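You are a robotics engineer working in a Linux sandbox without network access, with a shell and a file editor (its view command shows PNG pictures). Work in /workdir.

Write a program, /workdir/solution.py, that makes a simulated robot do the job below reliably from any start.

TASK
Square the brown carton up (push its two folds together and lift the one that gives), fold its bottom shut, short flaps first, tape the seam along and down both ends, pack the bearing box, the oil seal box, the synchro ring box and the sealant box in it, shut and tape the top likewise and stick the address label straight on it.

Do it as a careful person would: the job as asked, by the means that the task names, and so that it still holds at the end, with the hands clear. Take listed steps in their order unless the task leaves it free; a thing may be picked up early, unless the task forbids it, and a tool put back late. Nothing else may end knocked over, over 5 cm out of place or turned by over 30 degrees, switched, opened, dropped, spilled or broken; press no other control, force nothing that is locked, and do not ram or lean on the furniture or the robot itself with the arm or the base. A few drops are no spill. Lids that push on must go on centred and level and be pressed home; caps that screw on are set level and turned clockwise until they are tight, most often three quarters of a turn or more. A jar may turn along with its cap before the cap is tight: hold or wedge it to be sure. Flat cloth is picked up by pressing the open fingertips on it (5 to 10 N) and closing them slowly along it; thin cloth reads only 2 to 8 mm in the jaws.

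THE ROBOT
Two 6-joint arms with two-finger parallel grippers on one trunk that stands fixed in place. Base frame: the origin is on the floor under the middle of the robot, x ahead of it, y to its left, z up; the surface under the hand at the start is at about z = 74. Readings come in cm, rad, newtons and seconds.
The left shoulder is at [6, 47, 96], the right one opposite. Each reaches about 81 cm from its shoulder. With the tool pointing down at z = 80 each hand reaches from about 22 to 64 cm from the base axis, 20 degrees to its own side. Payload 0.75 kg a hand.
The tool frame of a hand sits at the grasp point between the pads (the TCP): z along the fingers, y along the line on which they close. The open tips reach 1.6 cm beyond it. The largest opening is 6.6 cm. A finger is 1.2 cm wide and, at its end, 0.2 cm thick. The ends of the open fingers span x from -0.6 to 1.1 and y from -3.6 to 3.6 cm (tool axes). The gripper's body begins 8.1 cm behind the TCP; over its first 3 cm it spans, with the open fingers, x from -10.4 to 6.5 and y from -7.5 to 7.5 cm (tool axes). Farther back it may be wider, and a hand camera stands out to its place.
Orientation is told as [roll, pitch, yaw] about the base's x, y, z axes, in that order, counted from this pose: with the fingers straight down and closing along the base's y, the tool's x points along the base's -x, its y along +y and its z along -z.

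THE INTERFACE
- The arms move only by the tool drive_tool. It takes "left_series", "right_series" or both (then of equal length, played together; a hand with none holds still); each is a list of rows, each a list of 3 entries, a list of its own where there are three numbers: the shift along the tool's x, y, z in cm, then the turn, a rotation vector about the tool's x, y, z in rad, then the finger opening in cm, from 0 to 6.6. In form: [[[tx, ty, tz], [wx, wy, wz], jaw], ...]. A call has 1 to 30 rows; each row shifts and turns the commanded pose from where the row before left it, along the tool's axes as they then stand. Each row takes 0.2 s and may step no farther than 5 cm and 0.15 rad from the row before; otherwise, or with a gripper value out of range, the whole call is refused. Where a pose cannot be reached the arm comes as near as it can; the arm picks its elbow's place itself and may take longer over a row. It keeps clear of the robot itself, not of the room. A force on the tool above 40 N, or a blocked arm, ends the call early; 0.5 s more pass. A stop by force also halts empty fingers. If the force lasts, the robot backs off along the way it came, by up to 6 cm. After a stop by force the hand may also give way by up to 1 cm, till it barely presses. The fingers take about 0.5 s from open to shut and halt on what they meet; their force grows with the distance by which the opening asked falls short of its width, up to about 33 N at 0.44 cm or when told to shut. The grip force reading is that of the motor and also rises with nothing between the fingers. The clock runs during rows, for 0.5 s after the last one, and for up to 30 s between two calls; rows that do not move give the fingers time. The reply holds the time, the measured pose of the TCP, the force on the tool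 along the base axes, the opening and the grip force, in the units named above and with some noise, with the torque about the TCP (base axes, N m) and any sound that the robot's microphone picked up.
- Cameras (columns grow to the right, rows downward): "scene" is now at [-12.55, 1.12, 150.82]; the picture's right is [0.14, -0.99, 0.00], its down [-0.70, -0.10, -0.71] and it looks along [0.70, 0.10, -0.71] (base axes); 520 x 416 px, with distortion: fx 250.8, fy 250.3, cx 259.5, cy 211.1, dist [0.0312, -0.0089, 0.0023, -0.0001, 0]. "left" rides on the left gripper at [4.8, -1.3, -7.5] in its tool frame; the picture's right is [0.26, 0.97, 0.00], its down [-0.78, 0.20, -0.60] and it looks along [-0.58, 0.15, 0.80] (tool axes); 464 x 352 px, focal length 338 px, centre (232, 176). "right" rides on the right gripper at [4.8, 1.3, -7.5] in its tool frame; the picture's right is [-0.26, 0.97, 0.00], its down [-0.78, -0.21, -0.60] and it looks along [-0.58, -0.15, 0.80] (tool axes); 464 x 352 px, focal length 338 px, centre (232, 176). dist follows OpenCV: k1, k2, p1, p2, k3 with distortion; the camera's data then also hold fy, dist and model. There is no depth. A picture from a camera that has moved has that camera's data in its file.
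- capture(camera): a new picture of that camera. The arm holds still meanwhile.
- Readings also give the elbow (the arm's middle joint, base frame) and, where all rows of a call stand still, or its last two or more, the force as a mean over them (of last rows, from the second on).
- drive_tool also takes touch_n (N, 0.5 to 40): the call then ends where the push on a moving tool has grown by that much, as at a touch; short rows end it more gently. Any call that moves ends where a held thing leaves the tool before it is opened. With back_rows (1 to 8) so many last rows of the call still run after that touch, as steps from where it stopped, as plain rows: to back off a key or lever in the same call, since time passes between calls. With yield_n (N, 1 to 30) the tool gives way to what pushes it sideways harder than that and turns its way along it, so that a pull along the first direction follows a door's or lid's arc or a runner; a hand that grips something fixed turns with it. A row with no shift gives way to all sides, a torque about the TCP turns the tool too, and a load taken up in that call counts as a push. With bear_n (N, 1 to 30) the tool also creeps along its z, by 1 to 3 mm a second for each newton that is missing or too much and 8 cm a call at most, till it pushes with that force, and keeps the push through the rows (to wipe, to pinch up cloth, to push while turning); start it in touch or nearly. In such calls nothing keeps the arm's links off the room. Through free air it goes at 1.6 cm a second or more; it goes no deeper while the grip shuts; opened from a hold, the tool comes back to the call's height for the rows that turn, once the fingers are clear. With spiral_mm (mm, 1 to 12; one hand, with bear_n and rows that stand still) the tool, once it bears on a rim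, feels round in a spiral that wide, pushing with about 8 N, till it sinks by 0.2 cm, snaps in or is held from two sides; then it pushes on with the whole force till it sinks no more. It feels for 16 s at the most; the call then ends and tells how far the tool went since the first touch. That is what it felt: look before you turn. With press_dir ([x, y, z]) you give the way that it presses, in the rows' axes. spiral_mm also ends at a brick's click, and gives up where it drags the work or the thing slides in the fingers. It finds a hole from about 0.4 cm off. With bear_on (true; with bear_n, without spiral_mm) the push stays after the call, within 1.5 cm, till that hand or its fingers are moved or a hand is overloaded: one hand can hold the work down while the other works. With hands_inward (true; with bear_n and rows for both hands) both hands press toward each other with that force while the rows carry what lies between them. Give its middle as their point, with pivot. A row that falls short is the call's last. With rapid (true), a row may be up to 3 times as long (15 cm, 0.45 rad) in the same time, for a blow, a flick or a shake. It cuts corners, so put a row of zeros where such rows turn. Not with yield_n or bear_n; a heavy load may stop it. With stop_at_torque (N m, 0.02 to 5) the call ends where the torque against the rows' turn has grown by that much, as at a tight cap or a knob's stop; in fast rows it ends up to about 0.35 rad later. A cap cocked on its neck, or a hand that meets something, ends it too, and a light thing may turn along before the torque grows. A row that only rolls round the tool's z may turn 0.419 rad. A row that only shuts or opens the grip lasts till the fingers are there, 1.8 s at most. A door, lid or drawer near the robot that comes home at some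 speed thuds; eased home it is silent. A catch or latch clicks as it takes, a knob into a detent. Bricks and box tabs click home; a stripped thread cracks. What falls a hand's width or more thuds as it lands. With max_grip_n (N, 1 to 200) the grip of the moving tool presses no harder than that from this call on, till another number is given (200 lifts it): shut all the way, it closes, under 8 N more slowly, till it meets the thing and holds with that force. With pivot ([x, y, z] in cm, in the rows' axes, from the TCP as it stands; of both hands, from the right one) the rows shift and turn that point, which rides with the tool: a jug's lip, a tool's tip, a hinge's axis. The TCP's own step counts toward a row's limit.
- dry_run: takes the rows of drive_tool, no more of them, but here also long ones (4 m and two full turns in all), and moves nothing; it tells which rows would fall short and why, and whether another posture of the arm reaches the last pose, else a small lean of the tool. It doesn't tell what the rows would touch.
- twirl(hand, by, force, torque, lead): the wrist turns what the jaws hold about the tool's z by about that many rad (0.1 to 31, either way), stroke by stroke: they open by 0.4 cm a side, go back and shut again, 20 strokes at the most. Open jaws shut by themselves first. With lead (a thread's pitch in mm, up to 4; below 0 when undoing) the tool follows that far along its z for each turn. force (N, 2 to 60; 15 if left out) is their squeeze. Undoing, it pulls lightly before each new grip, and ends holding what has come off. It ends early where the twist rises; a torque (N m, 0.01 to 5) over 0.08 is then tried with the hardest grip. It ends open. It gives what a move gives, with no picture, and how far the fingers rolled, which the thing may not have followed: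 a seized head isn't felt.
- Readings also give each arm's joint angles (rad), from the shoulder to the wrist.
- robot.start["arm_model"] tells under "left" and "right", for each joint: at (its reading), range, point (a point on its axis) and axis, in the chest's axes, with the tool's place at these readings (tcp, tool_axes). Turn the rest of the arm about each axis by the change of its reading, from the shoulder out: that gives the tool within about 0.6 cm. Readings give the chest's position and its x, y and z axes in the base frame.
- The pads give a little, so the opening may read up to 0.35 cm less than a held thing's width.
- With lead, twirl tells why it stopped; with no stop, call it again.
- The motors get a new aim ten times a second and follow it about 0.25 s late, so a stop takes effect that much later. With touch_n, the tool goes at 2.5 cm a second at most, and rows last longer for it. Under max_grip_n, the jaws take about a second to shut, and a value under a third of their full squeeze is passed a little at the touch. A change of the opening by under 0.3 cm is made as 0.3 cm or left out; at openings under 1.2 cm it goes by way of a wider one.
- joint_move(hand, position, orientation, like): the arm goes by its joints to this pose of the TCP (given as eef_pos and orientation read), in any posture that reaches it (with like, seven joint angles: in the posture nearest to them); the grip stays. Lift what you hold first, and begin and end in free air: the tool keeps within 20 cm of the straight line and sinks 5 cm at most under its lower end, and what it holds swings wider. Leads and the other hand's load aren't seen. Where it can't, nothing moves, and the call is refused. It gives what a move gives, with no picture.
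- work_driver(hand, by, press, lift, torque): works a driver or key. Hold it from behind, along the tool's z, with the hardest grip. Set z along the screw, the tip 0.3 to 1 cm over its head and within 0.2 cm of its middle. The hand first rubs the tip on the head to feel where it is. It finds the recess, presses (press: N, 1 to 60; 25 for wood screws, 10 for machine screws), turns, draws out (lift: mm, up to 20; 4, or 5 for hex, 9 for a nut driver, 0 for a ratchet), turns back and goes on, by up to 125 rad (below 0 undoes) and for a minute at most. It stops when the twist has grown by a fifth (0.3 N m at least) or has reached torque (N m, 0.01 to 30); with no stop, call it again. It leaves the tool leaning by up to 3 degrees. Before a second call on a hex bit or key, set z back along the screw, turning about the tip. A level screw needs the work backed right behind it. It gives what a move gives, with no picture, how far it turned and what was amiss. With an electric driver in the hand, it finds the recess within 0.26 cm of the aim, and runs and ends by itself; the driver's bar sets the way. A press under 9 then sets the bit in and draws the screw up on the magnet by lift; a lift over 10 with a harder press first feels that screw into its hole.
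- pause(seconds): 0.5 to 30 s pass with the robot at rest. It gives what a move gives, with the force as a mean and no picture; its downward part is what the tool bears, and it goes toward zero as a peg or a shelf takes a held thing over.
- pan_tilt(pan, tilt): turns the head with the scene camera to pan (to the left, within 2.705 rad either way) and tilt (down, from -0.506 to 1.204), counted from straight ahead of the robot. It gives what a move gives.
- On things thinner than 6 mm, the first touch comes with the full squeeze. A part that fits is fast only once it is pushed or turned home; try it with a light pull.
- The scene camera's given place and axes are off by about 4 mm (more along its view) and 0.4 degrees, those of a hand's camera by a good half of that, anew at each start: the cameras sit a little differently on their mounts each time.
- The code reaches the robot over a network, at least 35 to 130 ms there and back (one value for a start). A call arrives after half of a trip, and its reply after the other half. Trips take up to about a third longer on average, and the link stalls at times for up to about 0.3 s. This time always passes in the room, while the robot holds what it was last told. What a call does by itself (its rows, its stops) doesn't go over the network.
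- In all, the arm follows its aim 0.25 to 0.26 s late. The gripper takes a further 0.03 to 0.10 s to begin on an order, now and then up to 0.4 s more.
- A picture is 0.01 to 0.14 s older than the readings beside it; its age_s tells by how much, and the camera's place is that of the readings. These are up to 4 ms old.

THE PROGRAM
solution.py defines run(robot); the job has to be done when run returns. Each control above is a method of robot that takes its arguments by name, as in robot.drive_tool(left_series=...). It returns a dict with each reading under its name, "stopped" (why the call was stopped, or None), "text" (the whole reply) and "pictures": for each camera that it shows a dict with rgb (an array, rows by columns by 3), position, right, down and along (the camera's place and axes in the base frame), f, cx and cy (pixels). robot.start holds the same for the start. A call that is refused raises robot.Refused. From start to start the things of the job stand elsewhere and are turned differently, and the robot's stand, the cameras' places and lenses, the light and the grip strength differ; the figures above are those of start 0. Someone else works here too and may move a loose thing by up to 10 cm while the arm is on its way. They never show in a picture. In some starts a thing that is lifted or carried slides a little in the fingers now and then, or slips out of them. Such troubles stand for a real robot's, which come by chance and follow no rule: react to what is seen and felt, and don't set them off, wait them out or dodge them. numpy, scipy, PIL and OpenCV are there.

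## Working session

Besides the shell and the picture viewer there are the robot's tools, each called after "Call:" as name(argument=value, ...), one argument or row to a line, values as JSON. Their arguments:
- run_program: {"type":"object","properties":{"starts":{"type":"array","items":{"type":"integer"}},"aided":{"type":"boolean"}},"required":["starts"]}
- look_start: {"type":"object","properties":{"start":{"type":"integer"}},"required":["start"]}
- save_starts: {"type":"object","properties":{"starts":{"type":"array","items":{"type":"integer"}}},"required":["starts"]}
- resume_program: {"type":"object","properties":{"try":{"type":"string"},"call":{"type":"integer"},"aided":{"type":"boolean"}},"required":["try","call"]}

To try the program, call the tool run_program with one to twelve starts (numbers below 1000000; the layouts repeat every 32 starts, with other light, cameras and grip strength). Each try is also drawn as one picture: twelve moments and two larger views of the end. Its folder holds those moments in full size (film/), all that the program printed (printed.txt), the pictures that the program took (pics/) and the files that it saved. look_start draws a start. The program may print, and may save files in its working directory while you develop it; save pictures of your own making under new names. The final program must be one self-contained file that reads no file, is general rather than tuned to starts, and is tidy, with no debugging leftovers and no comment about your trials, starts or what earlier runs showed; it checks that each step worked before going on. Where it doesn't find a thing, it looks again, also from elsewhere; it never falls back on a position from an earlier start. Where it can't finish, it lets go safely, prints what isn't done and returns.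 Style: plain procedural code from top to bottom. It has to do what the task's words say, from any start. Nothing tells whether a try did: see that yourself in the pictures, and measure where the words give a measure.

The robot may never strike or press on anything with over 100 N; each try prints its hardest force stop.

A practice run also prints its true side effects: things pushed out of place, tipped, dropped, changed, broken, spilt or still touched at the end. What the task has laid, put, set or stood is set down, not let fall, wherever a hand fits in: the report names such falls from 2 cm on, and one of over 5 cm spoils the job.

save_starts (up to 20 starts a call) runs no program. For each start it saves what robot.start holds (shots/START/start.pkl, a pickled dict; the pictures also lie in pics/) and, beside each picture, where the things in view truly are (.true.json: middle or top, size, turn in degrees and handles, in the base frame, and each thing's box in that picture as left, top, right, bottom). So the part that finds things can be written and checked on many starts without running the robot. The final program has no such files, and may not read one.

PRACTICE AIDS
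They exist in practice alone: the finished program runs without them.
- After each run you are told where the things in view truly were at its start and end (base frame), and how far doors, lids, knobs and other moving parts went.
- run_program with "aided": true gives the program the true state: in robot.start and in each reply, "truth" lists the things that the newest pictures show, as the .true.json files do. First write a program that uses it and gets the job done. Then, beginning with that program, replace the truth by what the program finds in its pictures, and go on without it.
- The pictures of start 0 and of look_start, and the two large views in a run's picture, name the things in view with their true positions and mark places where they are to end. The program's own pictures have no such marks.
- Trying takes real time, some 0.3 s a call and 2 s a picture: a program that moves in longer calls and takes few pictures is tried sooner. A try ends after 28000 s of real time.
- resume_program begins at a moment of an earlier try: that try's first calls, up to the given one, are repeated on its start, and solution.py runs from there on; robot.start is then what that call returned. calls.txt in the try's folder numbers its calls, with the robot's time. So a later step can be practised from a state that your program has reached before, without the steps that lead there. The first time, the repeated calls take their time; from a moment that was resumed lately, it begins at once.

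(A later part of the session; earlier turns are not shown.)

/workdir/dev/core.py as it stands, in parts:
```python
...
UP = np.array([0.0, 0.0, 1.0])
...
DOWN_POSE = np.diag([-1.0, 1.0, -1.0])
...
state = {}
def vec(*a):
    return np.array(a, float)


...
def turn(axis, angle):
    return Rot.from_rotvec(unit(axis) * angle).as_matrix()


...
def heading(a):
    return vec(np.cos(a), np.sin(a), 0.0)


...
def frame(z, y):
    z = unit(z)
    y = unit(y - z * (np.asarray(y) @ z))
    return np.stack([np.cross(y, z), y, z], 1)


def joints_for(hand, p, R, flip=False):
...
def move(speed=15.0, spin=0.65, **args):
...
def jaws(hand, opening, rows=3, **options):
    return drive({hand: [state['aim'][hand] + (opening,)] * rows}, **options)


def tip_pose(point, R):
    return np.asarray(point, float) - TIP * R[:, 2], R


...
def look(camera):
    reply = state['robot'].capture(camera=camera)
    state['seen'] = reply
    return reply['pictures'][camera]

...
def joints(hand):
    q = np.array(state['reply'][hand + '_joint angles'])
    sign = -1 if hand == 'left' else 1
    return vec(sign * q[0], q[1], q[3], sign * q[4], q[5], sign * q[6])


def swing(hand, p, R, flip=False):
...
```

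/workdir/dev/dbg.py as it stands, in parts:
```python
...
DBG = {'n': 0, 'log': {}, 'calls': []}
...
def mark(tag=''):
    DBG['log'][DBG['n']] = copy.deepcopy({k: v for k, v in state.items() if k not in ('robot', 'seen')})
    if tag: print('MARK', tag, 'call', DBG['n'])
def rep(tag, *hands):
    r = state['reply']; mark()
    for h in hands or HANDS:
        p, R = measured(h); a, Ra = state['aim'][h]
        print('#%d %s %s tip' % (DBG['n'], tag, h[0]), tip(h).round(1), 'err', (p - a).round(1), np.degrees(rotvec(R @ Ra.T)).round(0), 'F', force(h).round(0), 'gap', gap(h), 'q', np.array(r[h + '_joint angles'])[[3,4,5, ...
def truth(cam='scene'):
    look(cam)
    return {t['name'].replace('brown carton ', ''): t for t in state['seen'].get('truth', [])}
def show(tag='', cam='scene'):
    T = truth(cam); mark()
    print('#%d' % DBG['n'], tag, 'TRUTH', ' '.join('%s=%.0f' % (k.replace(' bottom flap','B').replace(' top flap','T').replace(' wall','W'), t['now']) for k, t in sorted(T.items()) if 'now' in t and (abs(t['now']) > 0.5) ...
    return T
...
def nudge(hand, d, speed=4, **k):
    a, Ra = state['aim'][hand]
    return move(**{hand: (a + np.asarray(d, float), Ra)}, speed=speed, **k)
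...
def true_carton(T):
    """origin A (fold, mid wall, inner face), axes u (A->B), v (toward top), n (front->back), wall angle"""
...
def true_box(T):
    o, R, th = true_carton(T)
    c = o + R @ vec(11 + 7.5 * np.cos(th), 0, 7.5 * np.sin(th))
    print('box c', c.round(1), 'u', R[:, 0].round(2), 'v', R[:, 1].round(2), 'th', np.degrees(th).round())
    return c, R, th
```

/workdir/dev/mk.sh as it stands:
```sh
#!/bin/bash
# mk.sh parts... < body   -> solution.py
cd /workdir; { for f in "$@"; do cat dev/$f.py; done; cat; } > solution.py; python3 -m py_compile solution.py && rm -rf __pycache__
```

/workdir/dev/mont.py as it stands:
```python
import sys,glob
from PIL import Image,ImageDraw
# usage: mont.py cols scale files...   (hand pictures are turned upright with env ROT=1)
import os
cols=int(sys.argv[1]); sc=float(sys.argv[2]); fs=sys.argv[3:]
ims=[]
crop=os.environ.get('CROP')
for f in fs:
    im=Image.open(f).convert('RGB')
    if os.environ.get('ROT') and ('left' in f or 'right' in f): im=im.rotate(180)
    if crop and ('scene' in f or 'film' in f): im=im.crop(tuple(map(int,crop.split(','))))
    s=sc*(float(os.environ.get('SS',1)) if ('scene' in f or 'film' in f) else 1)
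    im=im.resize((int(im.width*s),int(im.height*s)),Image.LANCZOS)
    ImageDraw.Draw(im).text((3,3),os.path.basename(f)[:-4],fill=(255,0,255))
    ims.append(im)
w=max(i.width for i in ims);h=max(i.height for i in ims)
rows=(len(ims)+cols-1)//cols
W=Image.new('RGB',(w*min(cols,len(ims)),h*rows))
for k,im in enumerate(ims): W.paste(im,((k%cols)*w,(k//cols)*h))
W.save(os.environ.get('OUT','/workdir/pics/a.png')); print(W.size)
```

Call:
resume_program(
  try="018_start15",
  call=58,
  aided=true,
)

```text
start 15: the program ran to its end; ended at 83 s after 16 calls; force stops 0; side effects: none; picture: runs/028_start15/film.png
truly, at the start (base frame, cm): brown carton middle [42.5, -2.5, 74.2], turned -90.0 degrees; bearing box middle [33.5, 17.7, 76.0], turned -86.0 degrees; brown carton inside top [38.0, -2.5, 81.8], turned -90.0 degrees; oil seal box middle [33.8, 27.3, 75.9], turned -95.0 degrees; synchro ring box middle [47.5, 17.7, 76.4], turned -93.0 degrees; sealant box middle [47.0, 27.3, 76.3], turned 2.0 degrees; address label middle [63.4, 18.0, 81.5], turned -90.0 degrees; order board middle [42.0, 22.5, 74.4], turned -90.0 degrees; brown carton left bottom flap middle [34.0, 1.0, 74.8], turned to 0.0 degrees (shut 90.0, open 0.0); brown carton front bottom flap middle [33.6, -2.5, 74.2], turned to 0.0 degrees (shut 90.0, open 0.0); brown carton back bottom flap middle [33.6, -17.5, 75.1], turned to 0.0 degrees (shut 90.0, open 0.0); brown carton left wall middle [42.5, 1.0, 74.8], turned to 2.0 degrees (shut 90.0, open 0.0); brown carton back wall middle [42.5, -17.5, 75.1], turned to 178.0 degrees (shut 90.0, open 0.0); brown carton left top flap middle [51.0, 1.0, 74.8], turned to 0.0 degrees (shut 90.0, open 0.0); label feeder middle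 [66.0, 18.0, 77.7], turned -90.0 degrees; brown carton front top flap middle [51.4, -2.5, 74.2], turned to 0.0 degrees (shut 90.0, open 0.0)
truly, at the end (base frame, cm): brown carton middle [44.3, -9.1, 74.2], turned -81.0 degrees; bearing box middle [34.3, 18.4, 76.0], turned -82.0 degrees; oil seal box middle [34.0, 27.9, 75.9], turned -91.0 degrees; synchro ring box middle [48.8, 20.3, 76.4], turned -85.0 degrees; sealant box middle [47.1, 28.8, 76.3], turned 6.0 degrees; address label middle [63.4, 18.0, 81.5], turned -90.0 degrees; brown carton right wall middle [46.0, -20.3, 81.9], turned to 89.2 degrees (shut 90.0, open 0.0); brown carton left wall middle [42.6, 1.8, 81.9], turned to 89.2 degrees (shut 90.0, open 0.0); brown carton right bottom flap middle [37.6, -21.6, 81.8], turned to -0.0 degrees (shut 90.0, open 0.0); brown carton left top flap middle [51.0, 3.1, 81.9], turned to -0.0 degrees (shut 90.0, open 0.0); brown carton right top flap middle [54.4, -19.0, 81.8], turned to -0.0 degrees (shut 90.0, open 0.0); brown carton left bottom flap middle [34.2, 0.5, 81.9], turned to -0.0 degrees (shut 90.0, open 0.0); brown carton back wall middle [44.3, -9.3, 89.5], turned to 90.8 degrees (shut 90.0, open 0.0); brown carton back bottom flap middle [35.6, -10.7, 89.5], turned to 0.0 degrees (shut 90.0, open 0.0); red tape gun middle [44.9, -40.4, 76.9], turned 0.0 degrees; brown carton back top flap middle [53.1, -8.0, 89.5], turned to 0.0 degrees (shut 90.0, open 0.0)
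truly, parts that move: brown carton left bottom flap turns from 90 (shut) to 0 (open) degrees: 0 at the start, 0 to 0 on the way, -0 at the end; brown carton front bottom flap turns from 90 (shut) to 0 (open) degrees: 0 at the start, 0 to 1.2 on the way, 1.2 at the end; brown carton back bottom flap turns from 90 (shut) to 0 (open) degrees: 0 at the start, 0 to 0 on the way, 0 at the end; brown carton left wall turns from 90 (shut) to 0 (open) degrees: 2 at the start, 2 to 124.9 on the way, 89.2 at the end; brown carton back wall turns from 90 (shut) to 0 (open) degrees: 178 at the start, 55.1 to 178 on the way, 90.8 at the end; brown carton left top flap turns from 90 (shut) to 0 (open) degrees: 0 at the start, 0 to 0 on the way, -0 at the end; brown carton front top flap turns from 90 (shut) to 0 (open) degrees: 0 at the start, 0 to 0.1 on the way, 0.1 at the end; brown carton right wall turns from 90 (shut) to 0 (open) degrees: 89.1 at the start, 88.6 to 124.9 on the way, 89.2 at the end
 68.3
#4 swing r tip [ 47.2 -28.3  93.5] err [ 0.1  0.1 -0.3] [-1. -0. -0.] F [2. 1. 3.] gap 5.51 q [ 2.1 -1.6 -1.  -0. ] 
#5 beside l tip [44.5  4.2 81. ] err [-0.5  0.6 -0.8] [ 1.  1. -0.] F [-5.  4.  4.] gap 5.51 q [ 1.9 -0.5 -0.6 -0.6] 
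#5 beside r tip [ 46.6 -26.5  81.3] err [-0.4 -0.1 -0.5] [-1.  1. -0.] F [-5. -0.  4.] gap 5.51 q [ 2.2 -1.3 -1.  -0.4] 
#6  TRUTH backW=91 leftW=89 rightW=89 [([46.0, -11.3, 74.2], -86.0, 0), ([44.9, -40.4, 76.9], 0.0, 0)]
#7 clamp l tip [45.5 -0.9 80.7] err [ 0.2  1.1 -1.1] [1. 1. 1.] F [-6. 10.  4.] gap 5.47 q [ 1.7 -0.4 -0.5 -0.6] 
#7 clamp r tip [ 46.7 -22.   81.3] err [ 0.  -1.1 -0.5] [-1.  1. -1.] F [-6. -6.  4.] gap 5.51 q [ 2.1 -1.2 -0.9 -0.4] 
#8  TRUTH backW=91 leftW=89 rightW=89 [([46.0, -11.2, 74.2], -86.0, 0), ([44.9, -40.4, 76.9], 0.0, 0)]
box c [ 46.  -11.3  81.9] u [ 0.07 -1.   -0.  ] v [1.   0.07 0.  ] th 89.0
#9 half l tip [41.3  2.1 89.5] err [-0.1  0.6 -1. ] [1. 1. 0.] F [-8.  7.  1.] gap 5.51 q [ 1.7 -1.8 -0.7  1.3] 
#9 half r tip [ 42.5 -17.9  89.7] err [-0.2 -0.4 -0.8] [-1.  0. -0.] F [-8. -3.  1.] gap 5.51 q [ 1.9 -1.9 -1.   1. ] 
#10  TRUTH backW=62 frontB=1 leftW=118 rightW=118 [([45.4, -10.2, 77.5], -87.0, 18)]
box c [45.3 -8.9 85.1] u [ 0.04 -0.95 -0.3 ] v [ 1.    0.05 -0.  ] th 118.0
#11 turned l tip [41.1  1.9 89.4] err [-0.2  0.5 -1.1] [ 1.  0. -0.] F [-9.  7.  1.] gap 5.51 q [ 1.4 -1.9 -1.2  2. ] 
#11 turned r tip [ 42.6 -18.   89.6] err [-0.  -0.5 -0.8] [-1.  1. -0.] F [-10.  -4.   2.] gap 5.51 q [ 1.5 -2.1 -1.5  1.8] 
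#12  TRUTH backW=56 frontB=1 leftW=124 rightW=124 [([43.7, -10.2, 78.5], -77.0, 23)]
box c [43.3 -8.9 86. ] u [ 0.21 -0.89 -0.39] v [ 0.97  0.23 -0.  ] th 124.0
#13 down l tip [41.1  2.  85.3] err [-0.3  0.5 -1. ] [ 1.  1. -0.] F [-8.  7.  3.] gap 5.51 q [ 1.4 -1.8 -1.2  1.9] 
#13 down r tip [ 42.7 -18.   85.9] err [ 0.  -0.5 -0.4] [-1.  1. -0.] F [-4. -3.  4.] gap 5.51 q [ 1.5 -2.1 -1.5  1.7] 
#14  TRUTH backW=55 frontB=1 leftW=125 rightW=125 [([43.4, -9.8, 78.3], -75.0, 22)]
box c [43.  -8.3 85.8] u [ 0.23 -0.9  -0.38] v [ 0.97  0.25 -0.  ] th 125.0
#15 free l tip [40.7  7.  84.5] err [-0.3  0.  -1.8] [1. 2. 0.] F [ 9. -5. -6.] gap 5.51 q [ 1.5 -1.8 -1.2  1.8] 
#15 free r tip [ 43.  -22.9  85.2] err [-0.   0.1 -1. ] [-1.  1. -0.] F [ 7.  2. -3.] gap 5.51 q [ 1.5 -2.1 -1.6  1.7] 
#16  TRUTH backW=91 leftW=89 rightW=89 [([44.3, -9.1, 74.2], -81.0, 0), ([44.9, -40.4, 76.9], 0.0, 0)]
box c [44.3 -9.2 81.9] u [ 0.15 -0.99 -0.  ] v [0.99 0.15 0.  ] th 89.0
MARK stood call 16
```

```bash
cd /workdir; CROP=170,100,370,240 SS=2.6 python3 dev/mont.py 3 1 $(ls runs/028_start15/pics/*scene.png | sed -n '2,7p')
```

```text
(1560, 728)
```

View /workdir/pics/a.png

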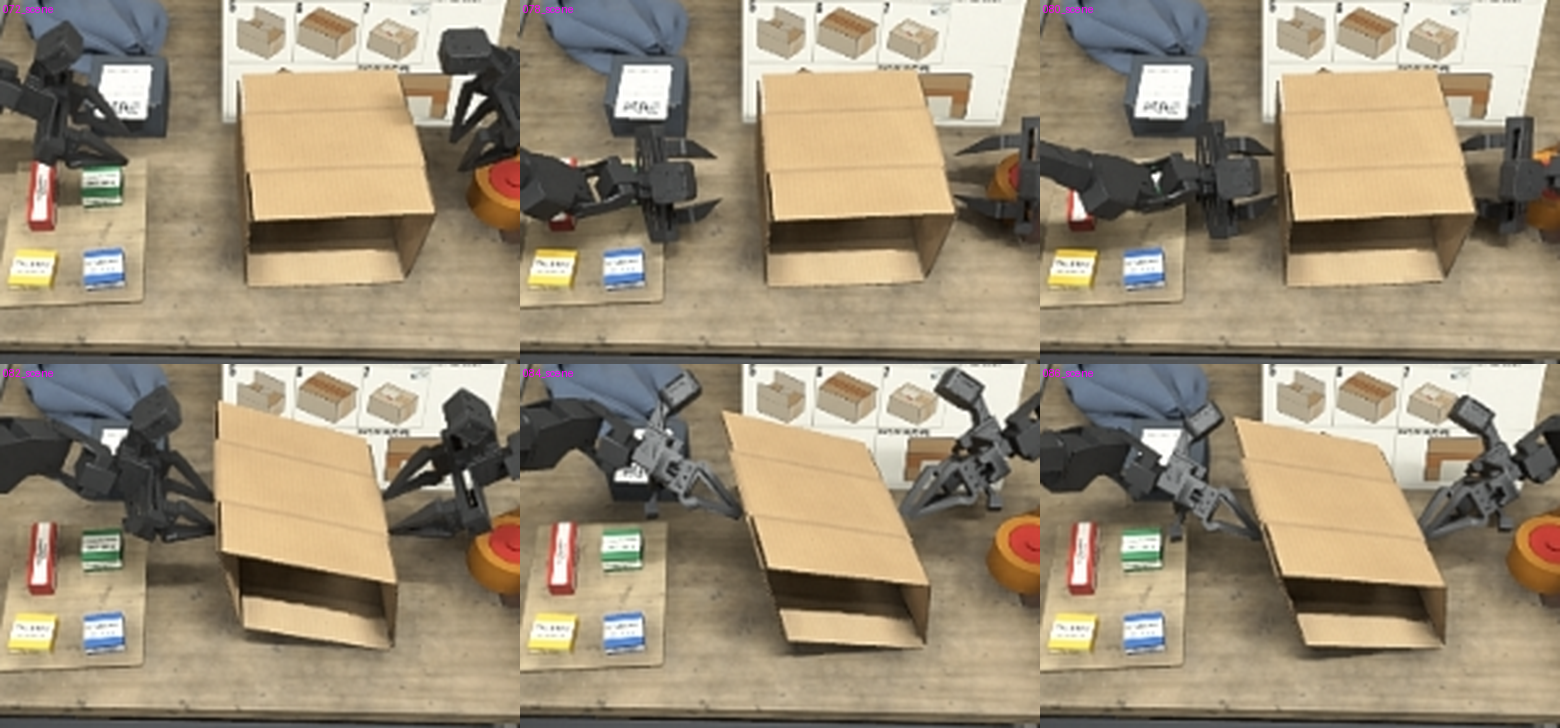

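```bash
cd /workdir
cat > /tmp/t2.py <<'EOF'
exec(open('/workdir/dev/core.py').read())
np.set_printoptions(precision=2, suppress=True, linewidth=190)
def tilted(hand, az, tilt, roll=0.0):
    z = -UP * np.cos(tilt) + heading(az) * np.sin(tilt)
    return frame(z, heading(az + np.pi / 2)) @ turn(UP, roll)
for roll in (np.pi/2,-np.pi/2):
  print('roll',roll)
  for p,az,t in (((30,-11,91),0,1.3),((35.5,-11,89.5),0,1.3),((38,-11,98),0,.8),((45,-11,99),0,0),((43,-17,99),-np.pi/2,0),((43,-2,99),np.pi/2,0)):
    R=tilted('right',az,t,roll); print(p,t,joints_for('right',vec(*p),R),joints_for('right',vec(*p),R,True))
EOF
python3 /tmp/t2.py
```

```text
roll 1.5707963267948966
(30, -11, 91) 1.3 [ 1.44  0.45  2.05 -1.51  1.28 -2.24 36.31] [ 1.44  0.45  2.05  1.63 -1.28  0.9  36.31]
(35.5, -11, 89.5) 1.3 [ 1.29  0.51  2.01 -1.63  1.19 -2.22 37.44] [ 1.29  0.51  2.01  1.51 -1.19  0.92 37.44]
(38, -11, 98) 0.8 [ 1.11  0.23  1.75 -0.9   0.97 -3.14 43.15] [ 1.11  0.23  1.75  2.24 -0.97  0.01 43.15]
(45, -11, 99) 0 [ 0.75  0.67  0.8   0.    1.67  2.32 57.84] [ 0.75  0.67  0.8  -3.14 -1.67 -0.83 57.84]
(43, -17, 99) 0 [ 0.68  0.42  1.21  0.    1.51 -2.46 52.9 ] [ 0.68  0.42  1.21 -3.14 -1.51  0.68 52.9 ]
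(43, -2, 99) 0 [ 0.88  1.    0.2   0.    1.95  0.88 62.63] [ 0.88  1.    0.2  -3.14 -1.95 -2.26 62.63]
roll -1.5707963267948966
(30, -11, 91) 1.3 [ 1.44  0.45  2.05 -1.51  1.28  0.9  36.31] [ 1.44  0.45  2.05  1.63 -1.28 -2.24 36.31]
(35.5, -11, 89.5) 1.3 [ 1.29  0.51  2.01 -1.63  1.19  0.92 37.44] [ 1.29  0.51  2.01  1.51 -1.19 -2.22 37.44]
(38, -11, 98) 0.8 [ 1.11  0.23  1.75 -0.9   0.97  0.01 43.15] [ 1.11  0.23  1.75  2.24 -0.97 -3.14 43.15]
(45, -11, 99) 0 [ 0.75  0.67  0.8   0.    1.67 -0.83 57.84] [ 0.75  0.67  0.8  -3.14 -1.67  2.32 57.84]
(43, -17, 99) 0 [ 0.68  0.42  1.21  0.    1.51  0.68 52.9 ] [ 0.68  0.42  1.21 -3.14 -1.51 -2.46 52.9 ]
(43, -2, 99) 0 [ 0.88  1.    0.2   0.    1.95 -2.26 62.63] [ 0.88  1.    0.2  -3.14 -1.95  0.88 62.63]
```

```bash
cd /workdir; dev/mk.sh core dbg <<'EOF'
def main(robot):
    state['jaw']={'left':5,'right':5}
    T=show(); c,R,th=true_box(T); u,v=R[:,0],R[:,1]; az=np.arctan2(v[1],v[0])
    move(left=(vec(38,28,102),DOWN_POSE,5),right=(state['aim']['right'][0]*[1,1,0]+[0,0,102],None,5))
    t0=1.3
    R0=tilted('right',az,t0,-np.pi/2); g=c+7.65*UP-10.8*v
    move(right=[(g-8*v+12*UP,tilted('right',az,.8,-np.pi/2)),(g-7*R0[:,2],R0)]); rep('before','right'); look('right')
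    move(right=(g,R0),speed=8); rep('at','right'); show()
    jaws('right',0,4); rep('grip','right'); true_box(show())
    goal=vec(42,-12,0); path=[]
    for k in np.linspace(0,1,7)[1:]:
        b=k*np.pi/2
        piv=(c+12.6*v)*[1,1,0]*(1-k)+(goal-7.85*v)*k+(74+1.5*min(1,2*k))*UP
        path.append((piv+turn(-u,b)@(-23.4*v+15.5*UP),tilted('right',az,t0*(1-k),-np.pi/2)))
    move(right=path[:3],speed=10); rep('half','right'); true_box(show())
    move(right=path[3:],speed=10); rep('up','right'); true_box(show())
    p,Rh=path[-1]; 
    path=[(goal+turn(UP,a)@(p-goal),turn(UP,a)@Rh) for a in np.linspace(0,-np.pi/2-az,5)[1:]]
    move(right=path,speed=10); rep('yawed','right'); true_box(show())
    nudge('right',-2.2*UP); rep('down','right'); true_box(show())
    jaws('right',4,3); nudge('right',8*UP,10); rep('free','right'); true_box(show())
    mark('stood')
EOF
```

```text
(no output)
```

Call:
resume_program(
  try="018_start15",
  call=58,
  aided=true,
)

```text
start 15: the program ran to its end; ended at 83 s after 19 calls; force stops 0; side effects: none; picture: runs/029_start15/film.png
truly, at the start (base frame, cm): brown carton middle [42.5, -2.5, 74.2], turned -90.0 degrees; bearing box middle [33.5, 17.7, 76.0], turned -86.0 degrees; brown carton inside top [38.0, -2.5, 81.8], turned -90.0 degrees; oil seal box middle [33.8, 27.3, 75.9], turned -95.0 degrees; synchro ring box middle [47.5, 17.7, 76.4], turned -93.0 degrees; sealant box middle [47.0, 27.3, 76.3], turned 2.0 degrees; address label middle [63.4, 18.0, 81.5], turned -90.0 degrees; order board middle [42.0, 22.5, 74.4], turned -90.0 degrees; brown carton left bottom flap middle [34.0, 1.0, 74.8], turned to 0.0 degrees (shut 90.0, open 0.0); brown carton front bottom flap middle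 [33.6, -2.5, 74.2], turned to 0.0 degrees (shut 90.0, open 0.0); brown carton back bottom flap middle [33.6, -17.5, 75.1], turned to 0.0 degrees (shut 90.0, open 0.0); brown carton left wall middle [42.5, 1.0, 74.8], turned to 2.0 degrees (shut 90.0, open 0.0); brown carton back wall middle [42.5, -17.5, 75.1], turned to 178.0 degrees (shut 90.0, open 0.0); brown carton left top flap middle [51.0, 1.0, 74.8], turned to 0.0 degrees (shut 90.0, open 0.0); label feeder middle [66.0, 18.0, 77.7], turned -90.0 degrees; brown carton front top flap middle [51.4, -2.5, 74.2], turned to 0.0 degrees (shut 90.0, open 0.0)
truly, at the end (base frame, cm): brown carton middle [43.7, -4.8, 86.6], turned -179.0 degrees; bearing box middle [34.3, 18.4, 76.0], turned -82.0 degrees; brown carton inside top [43.9, -12.5, 91.1], turned -179.0 degrees; oil seal box middle [34.0, 27.9, 75.9], turned -91.0 degrees; synchro ring box middle [48.8, 20.3, 76.4], turned -85.0 degrees; sealant box middle [47.1, 28.8, 76.3], turned 6.0 degrees; address label middle [63.4, 18.0, 81.5], turned -90.0 degrees; brown carton back bottom flap middle [43.2, -20.2, 95.5], turned to -0.1 degrees (shut 90.0, open 0.0); brown carton right bottom flap middle [32.3, -12.7, 95.1], turned to -0.0 degrees (shut 90.0, open 0.0); brown carton left bottom flap middle [54.7, -12.2, 95.1], turned to 0.0 degrees (shut 90.0, open 0.0); brown carton back wall middle [43.2, -20.1, 86.6], turned to 93.3 degrees (shut 90.0, open 0.0); brown carton front bottom flap middle [43.7, -4.9, 95.5], turned to 1.1 degrees (shut 90.0, open 0.0); brown carton right wall middle [32.3, -12.7, 86.6], turned to 86.7 degrees (shut 90.0, open 0.0); brown carton left wall middle [54.7, -12.2, 86.6], turned to 86.7 degrees (shut 90.0, open 0.0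); brown carton back top flap middle [43.2, -20.1, 77.8], turned to 0.0 degrees (shut 90.0, open 0.0); brown carton right top flap middle [32.3, -12.7, 78.2], turned to -0.0 degrees (shut 90.0, open 0.0)
truly, parts that move: brown carton left bottom flap turns from 90 (shut) to 0 (open) degrees: 0 at the start, 0 to 0 on the way, 0 at the end; brown carton front bottom flap turns from 90 (shut) to 0 (open) degrees: 0 at the start, 0 to 1.3 on the way, 1.1 at the end; brown carton back bottom flap turns from 90 (shut) to 0 (open) degrees: 0 at the start, -9.5 to 0 on the way, -0.1 at the end; brown carton left wall turns from 90 (shut) to 0 (open) degrees: 2 at the start, 2 to 89.2 on the way, 86.7 at the end; brown carton back wall turns from 90 (shut) to 0 (open) degrees: 178 at the start, 90.8 to 178 on the way, 93.3 at the end; brown carton left top flap turns from 90 (shut) to 0 (open) degrees: 0 at the start, 0 to 0 on the way, 0 at the end; brown carton front top flap turns from 90 (shut) to 0 (open) degrees: 0 at the start, 0 to 0 on the way, 0 at the end; brown carton right wall turns from 90 (shut) to 0 (open) degrees: 89.1 at the start, 86.7 to 89.2 on the way, 86.7 at the end
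#1  TRUTH backW=91 leftW=89 rightW=89 [([46.0, -11.3, 74.2], -86.0, 0), ([44.9, -40.4, 76.9], 0.0, 0)]
box c [ 46.  -11.4  81.8] u [ 0.07 -1.   -0.  ] v [ 1.    0.07 -0.  ] th 89.0
#3 before r tip [ 30.1 -12.5  91.8] err [ 0.1 -0.   0.8] [ 0. -1. -0.] F [1. 2. 3.] gap 5.0 q [ 2.2 -1.6  1.3  0.9] 
#5 at r tip [ 36.9 -12.4  89.7] err [ 0.1 -0.4  0.6] [-1. -1. -0.] F [-3. -6.  4.] gap 5.0 q [ 2.1 -1.7  1.2  1. ] 
#6  TRUTH backW=91 frontB=1 leftW=89 rightW=89 [([41.5, -11.6, 81.8], -86.0, None), ([46.0, -11.3, 74.2], -86.0, 0)]
#7 grip r tip [ 37.  -12.2  89.8] err [ 0.2 -0.1  0.6] [ 0. -1. -0.] F [-2. -6.  3.] gap 0.29 q [ 2.1 -1.7  1.2  1. ] 
#8  TRUTH backB=-10 backW=91 frontB=1 leftW=89 rightW=89 [([41.7, -11.5, 81.9], -86.0, None), ([46.1, -11.2, 74.2], -86.0, 0)]
box c [ 46.2 -11.3  81.9] u [ 0.06 -1.    0.  ] v [ 1.    0.06 -0.01] th 89.0
#9 half r tip [ 41.5 -12.2 102. ] err [-0.3 -0.3  0.3] [-0. -1.  0.] F [-4. -8. -4.] gap 0.25 q [ 1.6 -0.6  1.  -0.4] 
#10  TRUTH backB=-1 backW=93 frontB=1 leftW=87 rightW=87 [([38.0, -11.2, 93.8], -85.0, None), ([34.6, -11.4, 85.6], -85.0, 52)]
box c [ 40.7 -11.3  90.3] u [ 0.09 -1.   -0.02] v [ 0.61  0.07 -0.79] th 87.0
#11 up r tip [ 49.5 -11.7  97.5] err [-0.2 -0.2  0.2] [-1. -1. -0.] F [-7. -6. -4.] gap 0.25 q [ 0.3 -0.   1.9 -1. ] 
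#12  TRUTH backB=-2 backW=93 frontB=1 leftW=87 rightW=87 [([41.2, -11.0, 93.1], -85.0, None), ([33.5, -11.6, 88.7], -85.0, 90)]
box c [ 41.2 -11.3  88.7] u [ 0.09 -1.   -0.03] v [-0.01  0.03 -1.  ] th 87.0
#13 yawed r tip [ 42.  -19.8  96.9] err [ 0.1 -0.1 -0.4] [-1.  0.  0.] F [11.  8.  1.] gap 0.25 q [ 1.4 -0.   1.5  0.6] 
#14  TRUTH backB=-2 backW=93 frontB=1 leftW=87 rightW=87 [([43.8, -12.5, 92.5], -179.0, None), ([43.6, -5.1, 87.7], -179.0, 87)]
box c [ 43.4 -12.8  88.1] u [-1.   -0.02  0.  ] v [-0.   -0.05 -1.  ] th 87.0
#15 down r tip [ 42.  -19.8  95.2] err [ 0.  -0.1  0.1] [-0. -0.  0.] F [7. 5. 3.] gap 0.25 q [ 1.4 -0.   1.4  0.6] 
#16  TRUTH backW=93 frontB=1 leftW=87 rightW=87 [([43.8, -12.4, 91.2], -179.0, None), ([43.7, -4.8, 86.7], -179.0, 90)]
box c [ 43.4 -12.5  86.7] u [-1.   -0.02 -0.01] v [ 0.01 -0.   -1.  ] th 87.0
#18 free r tip [ 41.8 -19.9 102.6] err [-0.1 -0.2 -0.6] [-1.  0.  0.] F [-2. -1. -6.] gap 4.03 q [ 1.2 -0.   1.6  0.6] 
#19  TRUTH backW=93 frontB=1 leftW=87 rightW=87 [([43.9, -12.5, 91.1], -179.0, None), ([43.7, -4.8, 86.6], -179.0, 90)]
box c [ 43.5 -12.4  86.6] u [-1.   -0.02  0.  ] v [-0. -0. -1.] th 87.0
MARK stood call 19
```

```bash
cd /workdir; tail -3 runs/029_start15/calls.txt | cut -c1-200
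cat >> dev/dbg.py <<'EOF'
def brief(tag=''):
    T = truth(); mark(); o, R, th = true_carton(T); c = o + R @ vec(11 + 7.5 * np.cos(th), 0, 7.5 * np.sin(th))
    print('#%d' % DBG['n'], tag, 'c', c.round(1), 'yaw %.0f' % np.degrees(np.arctan2(R[1, 0], R[0, 0])), 'v', R[:, 1].round(2), 'th %.0f' % np.degrees(th), ' '.join('%s=%.0f' % (k.replace(' bottom flap','B').replace(' top flap','T'), t['now']) for k, t in sorted(T.items()) if 'flap' in k and abs(t['now']) > 1.5), [k for k in T if 'tape' in k and 'gun' not in k] or '')
    return T, c, R
EOF
dev/mk.sh core dbg <<'EOF'
FROM=(29,19,77)
def main(robot):
    T,c,R=brief(); u=R[:,0]
    H=c+11*u+4.68*UP; i=-u; az=np.arctan2(u[1],u[0])
    for roll in (np.pi/2,-np.pi/2):
        Rh=tilted('right',az,0.45,roll); print(roll,joints_for('right',*tip_pose(H+9*UP,Rh)),joints_for('right',*tip_pose(H+4*i-3*UP,Rh)))
    Rh=tilted('right',az,0.45,-np.pi/2)
    P=lambda a,b: tip_pose(H+a*i+b*UP,Rh)
    move(right=[(state['aim']['right'][0]+2*UP,None,0),P(-2,11)]); rep('above','right')
    for a,b in ((-1.8,6.6),(0,6),(1.5,5.2),(3,4.2),(4.3,2.5),(4.6,0),(4.6,-2),(4.6,-3.5),(4.6,6)):
        move(right=P(a,b),speed=5); rep('%s'%((a,b),),'right'); brief()
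EOF
```

```text
75 81.8 s drive_tool
76 83.1 s drive_tool
77 83.2 s capture
```

Call:
resume_program(
  try="029_start15",
  call=77,
  aided=true,
)

```text
start 15: the program ran to its end; ended at 99 s after 20 calls; force stops 0; side effects: none; picture: runs/030_start15/film.png
truly, at the start (base frame, cm): brown carton middle [42.5, -2.5, 74.2], turned -90.0 degrees; bearing box middle [33.5, 17.7, 76.0], turned -86.0 degrees; brown carton inside top [38.0, -2.5, 81.8], turned -90.0 degrees; oil seal box middle [33.8, 27.3, 75.9], turned -95.0 degrees; synchro ring box middle [47.5, 17.7, 76.4], turned -93.0 degrees; sealant box middle [47.0, 27.3, 76.3], turned 2.0 degrees; address label middle [63.4, 18.0, 81.5], turned -90.0 degrees; order board middle [42.0, 22.5, 74.4], turned -90.0 degrees; brown carton left bottom flap middle [34.0, 1.0, 74.8], turned to 0.0 degrees (shut 90.0, open 0.0); brown carton front bottom flap middle [33.6, -2.5, 74.2], turned to 0.0 degrees (shut 90.0, open 0.0); brown carton back bottom flap middle [33.6, -17.5, 75.1], turned to 0.0 degrees (shut 90.0, open 0.0); brown carton left wall middle [42.5, 1.0, 74.8], turned to 2.0 degrees (shut 90.0, open 0.0); brown carton back wall middle [42.5, -17.5, 75.1], turned to 178.0 degrees (shut 90.0, open 0.0); brown carton left top flap middle [51.0, 1.0, 74.8], turned to 0.0 degrees (shut 90.0, open 0.0); label feeder middle [66.0, 18.0, 77.7], turned -90.0 degrees; brown carton front top flap middle [51.4, -2.5, 74.2], turned to 0.0 degrees (shut 90.0, open 0.0)
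truly, at the end (base frame, cm): brown carton middle [43.4, -5.0, 86.6], turned -178.0 degrees; bearing box middle [34.3, 18.4, 76.0], turned -82.0 degrees; brown carton inside top [43.6, -12.6, 91.1], turned -178.0 degrees; oil seal box middle [34.0, 27.9, 75.9], turned -91.0 degrees; synchro ring box middle [48.8, 20.3, 76.4], turned -85.0 degrees; sealant box middle [47.1, 28.8, 76.3], turned 6.0 degrees; address label middle [63.4, 18.0, 81.5], turned -90.0 degrees; brown carton right bottom flap middle [35.4, -13.0, 93.3], turned to 58.2 degrees (shut 90.0, open 0.0); brown carton back bottom flap middle [43.3, -20.3, 95.5], turned to -0.1 degrees (shut 90.0, open 0.0); brown carton front bottom flap middle [43.4, -5.0, 95.5], turned to 1.1 degrees (shut 90.0, open 0.0); brown carton right wall middle [32.1, -13.0, 86.6], turned to 87.6 degrees (shut 90.0, open 0.0); brown carton back wall middle [43.3, -20.3, 86.6], turned to 92.4 degrees (shut 90.0, open 0.0); brown carton left bottom flap middle [54.5, -12.3, 95.1], turned to 0.0 degrees (shut 90.0, open 0.0); brown carton left wall middle [54.5, -12.3, 86.6], turned to 87.6 degrees (shut 90.0, open 0.0); brown carton right top flap middle [32.1, -13.0, 78.2], turned to -0.0 degrees (shut 90.0, open 0.0); brown carton back top flap middle [43.3, -20.3, 77.8], turned to 0.6 degrees (shut 90.0, open 0.0)
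truly, parts that move: brown carton left bottom flap turns from 90 (shut) to 0 (open) degrees: 0 at the start, 0 to 0 on the way, 0 at the end; brown carton front bottom flap turns from 90 (shut) to 0 (open) degrees: 0 at the start, 0 to 1.3 on the way, 1.1 at the end; brown carton back bottom flap turns from 90 (shut) to 0 (open) degrees: 0 at the start, -9.5 to 0 on the way, -0.1 at the end; brown carton left wall turns from 90 (shut) to 0 (open) degrees: 2 at the start, 2 to 89.2 on the way, 87.6 at the end; brown carton back wall turns from 90 (shut) to 0 (open) degrees: 178 at the start, 90.8 to 178 on the way, 92.4 at the end; brown carton left top flap turns from 90 (shut) to 0 (open) degrees: 0 at the start, 0 to 0 on the way, 0 at the end; brown carton front top flap turns from 90 (shut) to 0 (open) degrees: 0 at the start, 0 to 1.4 on the way, 1.4 at the end; brown carton right wall turns from 90 (shut) to 0 (open) degrees: 89.1 at the start, 86.7 to 89.2 on the way, 87.6 at the end
#78  c [ 43.5 -12.4  86.6] yaw -179 v [-0. -0. -1.] th 87  
1.5707963267948966 [ 0.77  0.51  1.05  0.32  1.91 -0.77 55.16] [ 0.71  0.69  1.13  0.28  1.67 -0.9  54.09]
-1.5707963267948966 [ 0.77  0.51  1.05  0.32  1.91  2.37 55.16] [ 0.71  0.69  1.13  0.28  1.67  2.24 54.09]
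#79 above r tip [ 30.6 -12.9 102.6] err [ 0.1 -0.1  0.3] [-0. -1.  0.] F [4. 3. 3.] gap 0.0 q [1.1 0.3 1.9 2.4] 
#80 (-1.8, 6.6) r tip [ 30.7 -12.8  98.5] err [-0.  -0.   0.6] [ 0. -1.  0.] F [3. 3. 3.] gap 0.0 q [1.2 0.3 1.8 2.4] 
#81  c [ 43.5 -12.4  86.6] yaw -179 v [-0. -0. -1.] th 87  
#82 (0, 6) r tip [ 32.1 -12.7  97.9] err [-0.4 -0.   0.6] [ 0. -1.  0.] F [-10.  -9.   0.] gap 0.0 q [1.2 0.3 1.8 2.3] 
#83  c [ 43.5 -12.4  86.6] yaw -179 v [-0. -0. -1.] th 87 rightB=5 
#84 (1.5, 5.2) r tip [ 33.7 -12.7  97.7] err [-0.3 -0.   1.2] [ 1. -1.  0.] F [-8. -9.  7.] gap 0.0 q [1.1 0.3 1.8 2.3] 
#85  c [ 43.6 -12.3  86.6] yaw -179 v [-0. -0. -1.] th 87 rightB=17 
#86 (3, 4.2) r tip [ 35.4 -12.7  96.5] err [-0.1 -0.1  1. ] [ 1. -1. -0.] F [-8. -7.  3.] gap 0.0 q [1.  0.3 1.8 2.3] 
#87  c [ 43.6 -12.3  86.6] yaw -179 v [-0. -0. -1.] th 87 rightB=34 
#88 (4.3, 2.5) r tip [ 36.5 -12.7  94.5] err [-0.3 -0.   0.7] [-0. -1.  0.] F [-11. -10.   2.] gap 0.0 q [1.  0.3 1.8 2.3] 
#89  c [ 43.6 -12.3  86.6] yaw -179 v [-0. -0. -1.] th 88 rightB=52 
#90 (4.6, 0) r tip [ 36.9 -12.3  92.6] err [-0.2  0.3  1.3] [ 1. -1.  0.] F [3. 3. 8.] gap 0.0 q [1.  0.3 1.8 2.3] 
#91  c [ 43.7 -12.3  86.6] yaw -179 v [-0. -0. -1.] th 88 rightB=72 
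#92 (4.6, -2) r tip [ 37.3 -12.5  90.6] err [0.1 0.1 1.3] [ 1. -1.  0.] F [2. 1. 8.] gap 0.0 q [1.1 0.3 1.7 2.2] 
#93  c [ 43.7 -12.4  86.6] yaw -179 v [-0.  0. -1.] th 88 rightB=97 
#94 (4.6, -3.5) r tip [ 37.2 -12.4  89. ] err [0.1 0.1 1.2] [ 1. -1.  0.] F [1. 2. 7.] gap 0.0 q [1.1 0.3 1.7 2.2] 
#95  c [ 43.8 -12.4  86.6] yaw -179 v [-0.  0. -1.] th 89 rightB=113 
#96 (4.6, 6) r tip [ 37.  -12.7  96.4] err [-0.  -0.1 -0.9] [-1.  0.  0.] F [ 1.  1. -5.] gap 0.0 q [0.9 0.3 1.9 2.3] 
#97  c [ 43.3 -12.6  86.6] yaw -178 v [-0.  0. -1.] th 88 rightB=58
```

```bash
cd /workdir
dev/mk.sh core dbg <<'EOF'
FROM=(29,19,77)
def main(robot):
    T,c,R=brief(); u=R[:,0]; n=np.cross(UP,-u)
    nudge('right',2*UP); jaws('right',0,2)
    for o,roll in ((u,-np.pi/2),(-u,np.pi/2)):
        H=c+11*o+4.68*UP; Rh=tilted('right',np.arctan2(o[1],o[0]),0.45,roll)
        P=lambda a,b: tip_pose(H-a*o+b*UP,Rh)
        move(right=P(-2,11)); 
        move(right=[P(*k) for k in ((-1.8,6.6),(0,6),(1.5,5.2),(3,4.2),(4.5,2.5),(4.9,0),(4.9,-5))],speed=8); rep('deep','right'); brief()
        move(right=P(4.9,11),speed=12); brief()
    T,c,R=brief()
    RL=tilted('left',np.arctan2(-n[1],-n[0]),1.45); RR=tilted('right',np.arctan2(n[1],n[0]),1.45)
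    L=lambda a,b,Rr=RL: tip_pose(c+(7.5-a)*n+(5.05+b)*UP,Rr)
    Q=lambda a,b: tip_pose(c-(7.5-a)*n+(5.05+b)*UP,RR)
    for h,g in (('left',L(1,12)),('right',Q(1,12))):
        print(h,joints(h),joints_for(h,*g),joints_for(h,*g,True))
    mark('shorts')
EOF
```

```text
(no output)
```

Call:
resume_program(
  try="029_start15",
  call=77,
  aided=true,
)

```text
start 15: the program ran to its end; ended at 104 s after 14 calls; force stops 0; side effects: none; picture: runs/031_start15/film.png
truly, at the start (base frame, cm): brown carton middle [42.5, -2.5, 74.2], turned -90.0 degrees; bearing box middle [33.5, 17.7, 76.0], turned -86.0 degrees; brown carton inside top [38.0, -2.5, 81.8], turned -90.0 degrees; oil seal box middle [33.8, 27.3, 75.9], turned -95.0 degrees; synchro ring box middle [47.5, 17.7, 76.4], turned -93.0 degrees; sealant box middle [47.0, 27.3, 76.3], turned 2.0 degrees; address label middle [63.4, 18.0, 81.5], turned -90.0 degrees; order board middle [42.0, 22.5, 74.4], turned -90.0 degrees; brown carton left bottom flap middle [34.0, 1.0, 74.8], turned to 0.0 degrees (shut 90.0, open 0.0); brown carton front bottom flap middle [33.6, -2.5, 74.2], turned to 0.0 degrees (shut 90.0, open 0.0); brown carton back bottom flap middle [33.6, -17.5, 75.1], turned to 0.0 degrees (shut 90.0, open 0.0); brown carton left wall middle [42.5, 1.0, 74.8], turned to 2.0 degrees (shut 90.0, open 0.0); brown carton back wall middle [42.5, -17.5, 75.1], turned to 178.0 degrees (shut 90.0, open 0.0); brown carton left top flap middle [51.0, 1.0, 74.8], turned to 0.0 degrees (shut 90.0, open 0.0); label feeder middle [66.0, 18.0, 77.7], turned -90.0 degrees; brown carton front top flap middle [51.4, -2.5, 74.2], turned to 0.0 degrees (shut 90.0, open 0.0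)
truly, at the end (base frame, cm): brown carton middle [42.1, -5.2, 86.6], turned -178.0 degrees; bearing box middle [34.3, 18.4, 76.0], turned -82.0 degrees; brown carton inside top [42.4, -12.9, 91.1], turned -178.0 degrees; oil seal box middle [34.0, 27.9, 75.9], turned -91.0 degrees; synchro ring box middle [48.8, 20.3, 76.4], turned -85.0 degrees; sealant box middle [47.1, 28.8, 76.3], turned 6.0 degrees; address label middle [63.4, 18.0, 81.5], turned -90.0 degrees; brown carton left bottom flap middle [49.7, -12.4, 92.6], turned to 70.2 degrees (shut 90.0, open 0.0); brown carton front bottom flap middle [42.1, -5.3, 95.5], turned to 1.1 degrees (shut 90.0, open 0.0); brown carton back bottom flap middle [42.1, -20.6, 95.5], turned to 0.1 degrees (shut 90.0, open 0.0); brown carton left wall middle [53.3, -12.4, 86.6], turned to 87.7 degrees (shut 90.0, open 0.0); brown carton right bottom flap middle [34.2, -13.3, 93.3], turned to 58.4 degrees (shut 90.0, open 0.0); brown carton back wall middle [42.1, -20.6, 86.6], turned to 92.3 degrees (shut 90.0, open 0.0); brown carton right wall middle [30.9, -13.4, 86.6], turned to 87.7 degrees (shut 90.0, open 0.0); brown carton left top flap middle [53.3, -12.4, 78.2], turned to -0.0 degrees (shut 90.0, open 0.0); brown carton front top flap middle [42.1, -5.3, 77.8], turned to 1.5 degrees (shut 90.0, open 0.0)
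truly, parts that move: brown carton left bottom flap turns from 90 (shut) to 0 (open) degrees: 0 at the start, 0 to 133.7 on the way, 70.2 at the end; brown carton front bottom flap turns from 90 (shut) to 0 (open) degrees: 0 at the start, 0 to 1.1 on the way, 1.1 at the end; brown carton back bottom flap turns from 90 (shut) to 0 (open) degrees: 0 at the start, -0.7 to 0.1 on the way, 0.1 at the end; brown carton left wall turns from 90 (shut) to 0 (open) degrees: 2 at the start, 2 to 87.8 on the way, 87.7 at the end; brown carton back wall turns from 90 (shut) to 0 (open) degrees: 178 at the start, 92.2 to 178 on the way, 92.3 at the end; brown carton left top flap turns from 90 (shut) to 0 (open) degrees: 0 at the start, 0 to 0 on the way, -0 at the end; brown carton front top flap turns from 90 (shut) to 0 (open) degrees: 0 at the start, 0 to 2.7 on the way, 1.5 at the end; brown carton right bottom flap turns from 90 (shut) to 0 (open) degrees: -0 at the start, -0 to 112.8 on the way, 58.4 at the end
#78  c [ 43.5 -12.4  86.6] yaw -179 v [-0. -0. -1.] th 87  
#82 deep r tip [ 37.9 -12.4  88.7] err [0.5 0.2 2.5] [ 0. -3. -1.] F [ 7.  4. 23.] gap 0.0 q [1.1 0.3 1.7 2.3] 
#83  c [ 43.7 -12.4  86.6] yaw -179 v [-0.  0. -1.] th 87 rightB=113 
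#85  c [ 42.7 -12.8  86.6] yaw -177 v [-0.  0. -1.] th 88 rightB=59 
#87 deep r tip [ 50.2 -12.2  89.3] err [0.6 0.1 3. ] [ 0. -3.  1.] F [ 1.  4. 22.] gap 0.0 q [ 1.4 -0.4  0.9  2.5] 
#88  c [ 41.8 -12.7  86.6] yaw -178 v [ 0.  0. -1.] th 88 frontT=3 leftB=134 rightB=58 
#90  c [ 42.1 -12.9  86.6] yaw -178 v [ 0.  0. -1.] th 88 leftB=70 rightB=58 
#91  c [ 42.1 -12.9  86.6] yaw -178 v [ 0.  0. -1.] th 88 leftB=70 rightB=58 
left [-0.54  0.03  1.65  0.    1.45 -0.53] [-0.73  0.54  1.46 -1.81  0.84  2.04 48.83] [-0.73  0.54  1.46  1.34 -0.84 -1.1  48.83]
right [ 0.79  0.46  1.09 -0.33  1.29  2.38] [ 0.17  0.24  1.95  1.56  1.38 -2.18 38.65] [ 0.17  0.24  1.95 -1.59 -1.38  0.96 38.65]
MARK shorts call 91
```

```bash
cd /workdir
dev/mk.sh core dbg <<'EOF'
FROM=(31,91)
def main(robot):
    T,c,R=brief(); u=R[:,0]; n=np.cross(UP,-u)
    RL=tilted('left',np.arctan2(-n[1],-n[0]),1.45); RR=tilted('right',np.arctan2(n[1],n[0]),1.45)
    RL2=tilted('left',np.arctan2(-n[1],-n[0]),1.3)
    L=lambda a,b,Rr=RL: tip_pose(c+(7.5-a)*n+(5.05+b)*UP,Rr)
    Q=lambda a,b: tip_pose(c-(7.5-a)*n+(5.05+b)*UP,RR)
    move(right=(vec(42,-30,108),None)); swing('right',*Q(-3,13))
    move(left=L(-3,13)+(5.5,))
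    move(left=L(3,10),right=Q(3,10)); rep('above'); look('left')
    for a,b in ((3,8),(4,6.5),(5,5),(5.5,3)):
        move(left=L(a,b),right=Q(a,b),speed=5); rep(str((a,b))); brief()
    move(right=Q(5.5,0),speed=5); rep('right down','right'); brief()
    move(left=L(10.5,3,RL2),speed=5); rep('over','left'); brief()
    move(left=L(10.5,-0.5,RL2),speed=5); rep('down','left'); brief()
    move(right=[Q(4,3),Q(-4,6)],speed=8); rep('off'); brief(); look('right')
    mark('held')
EOF
```

```text
(no output)
```

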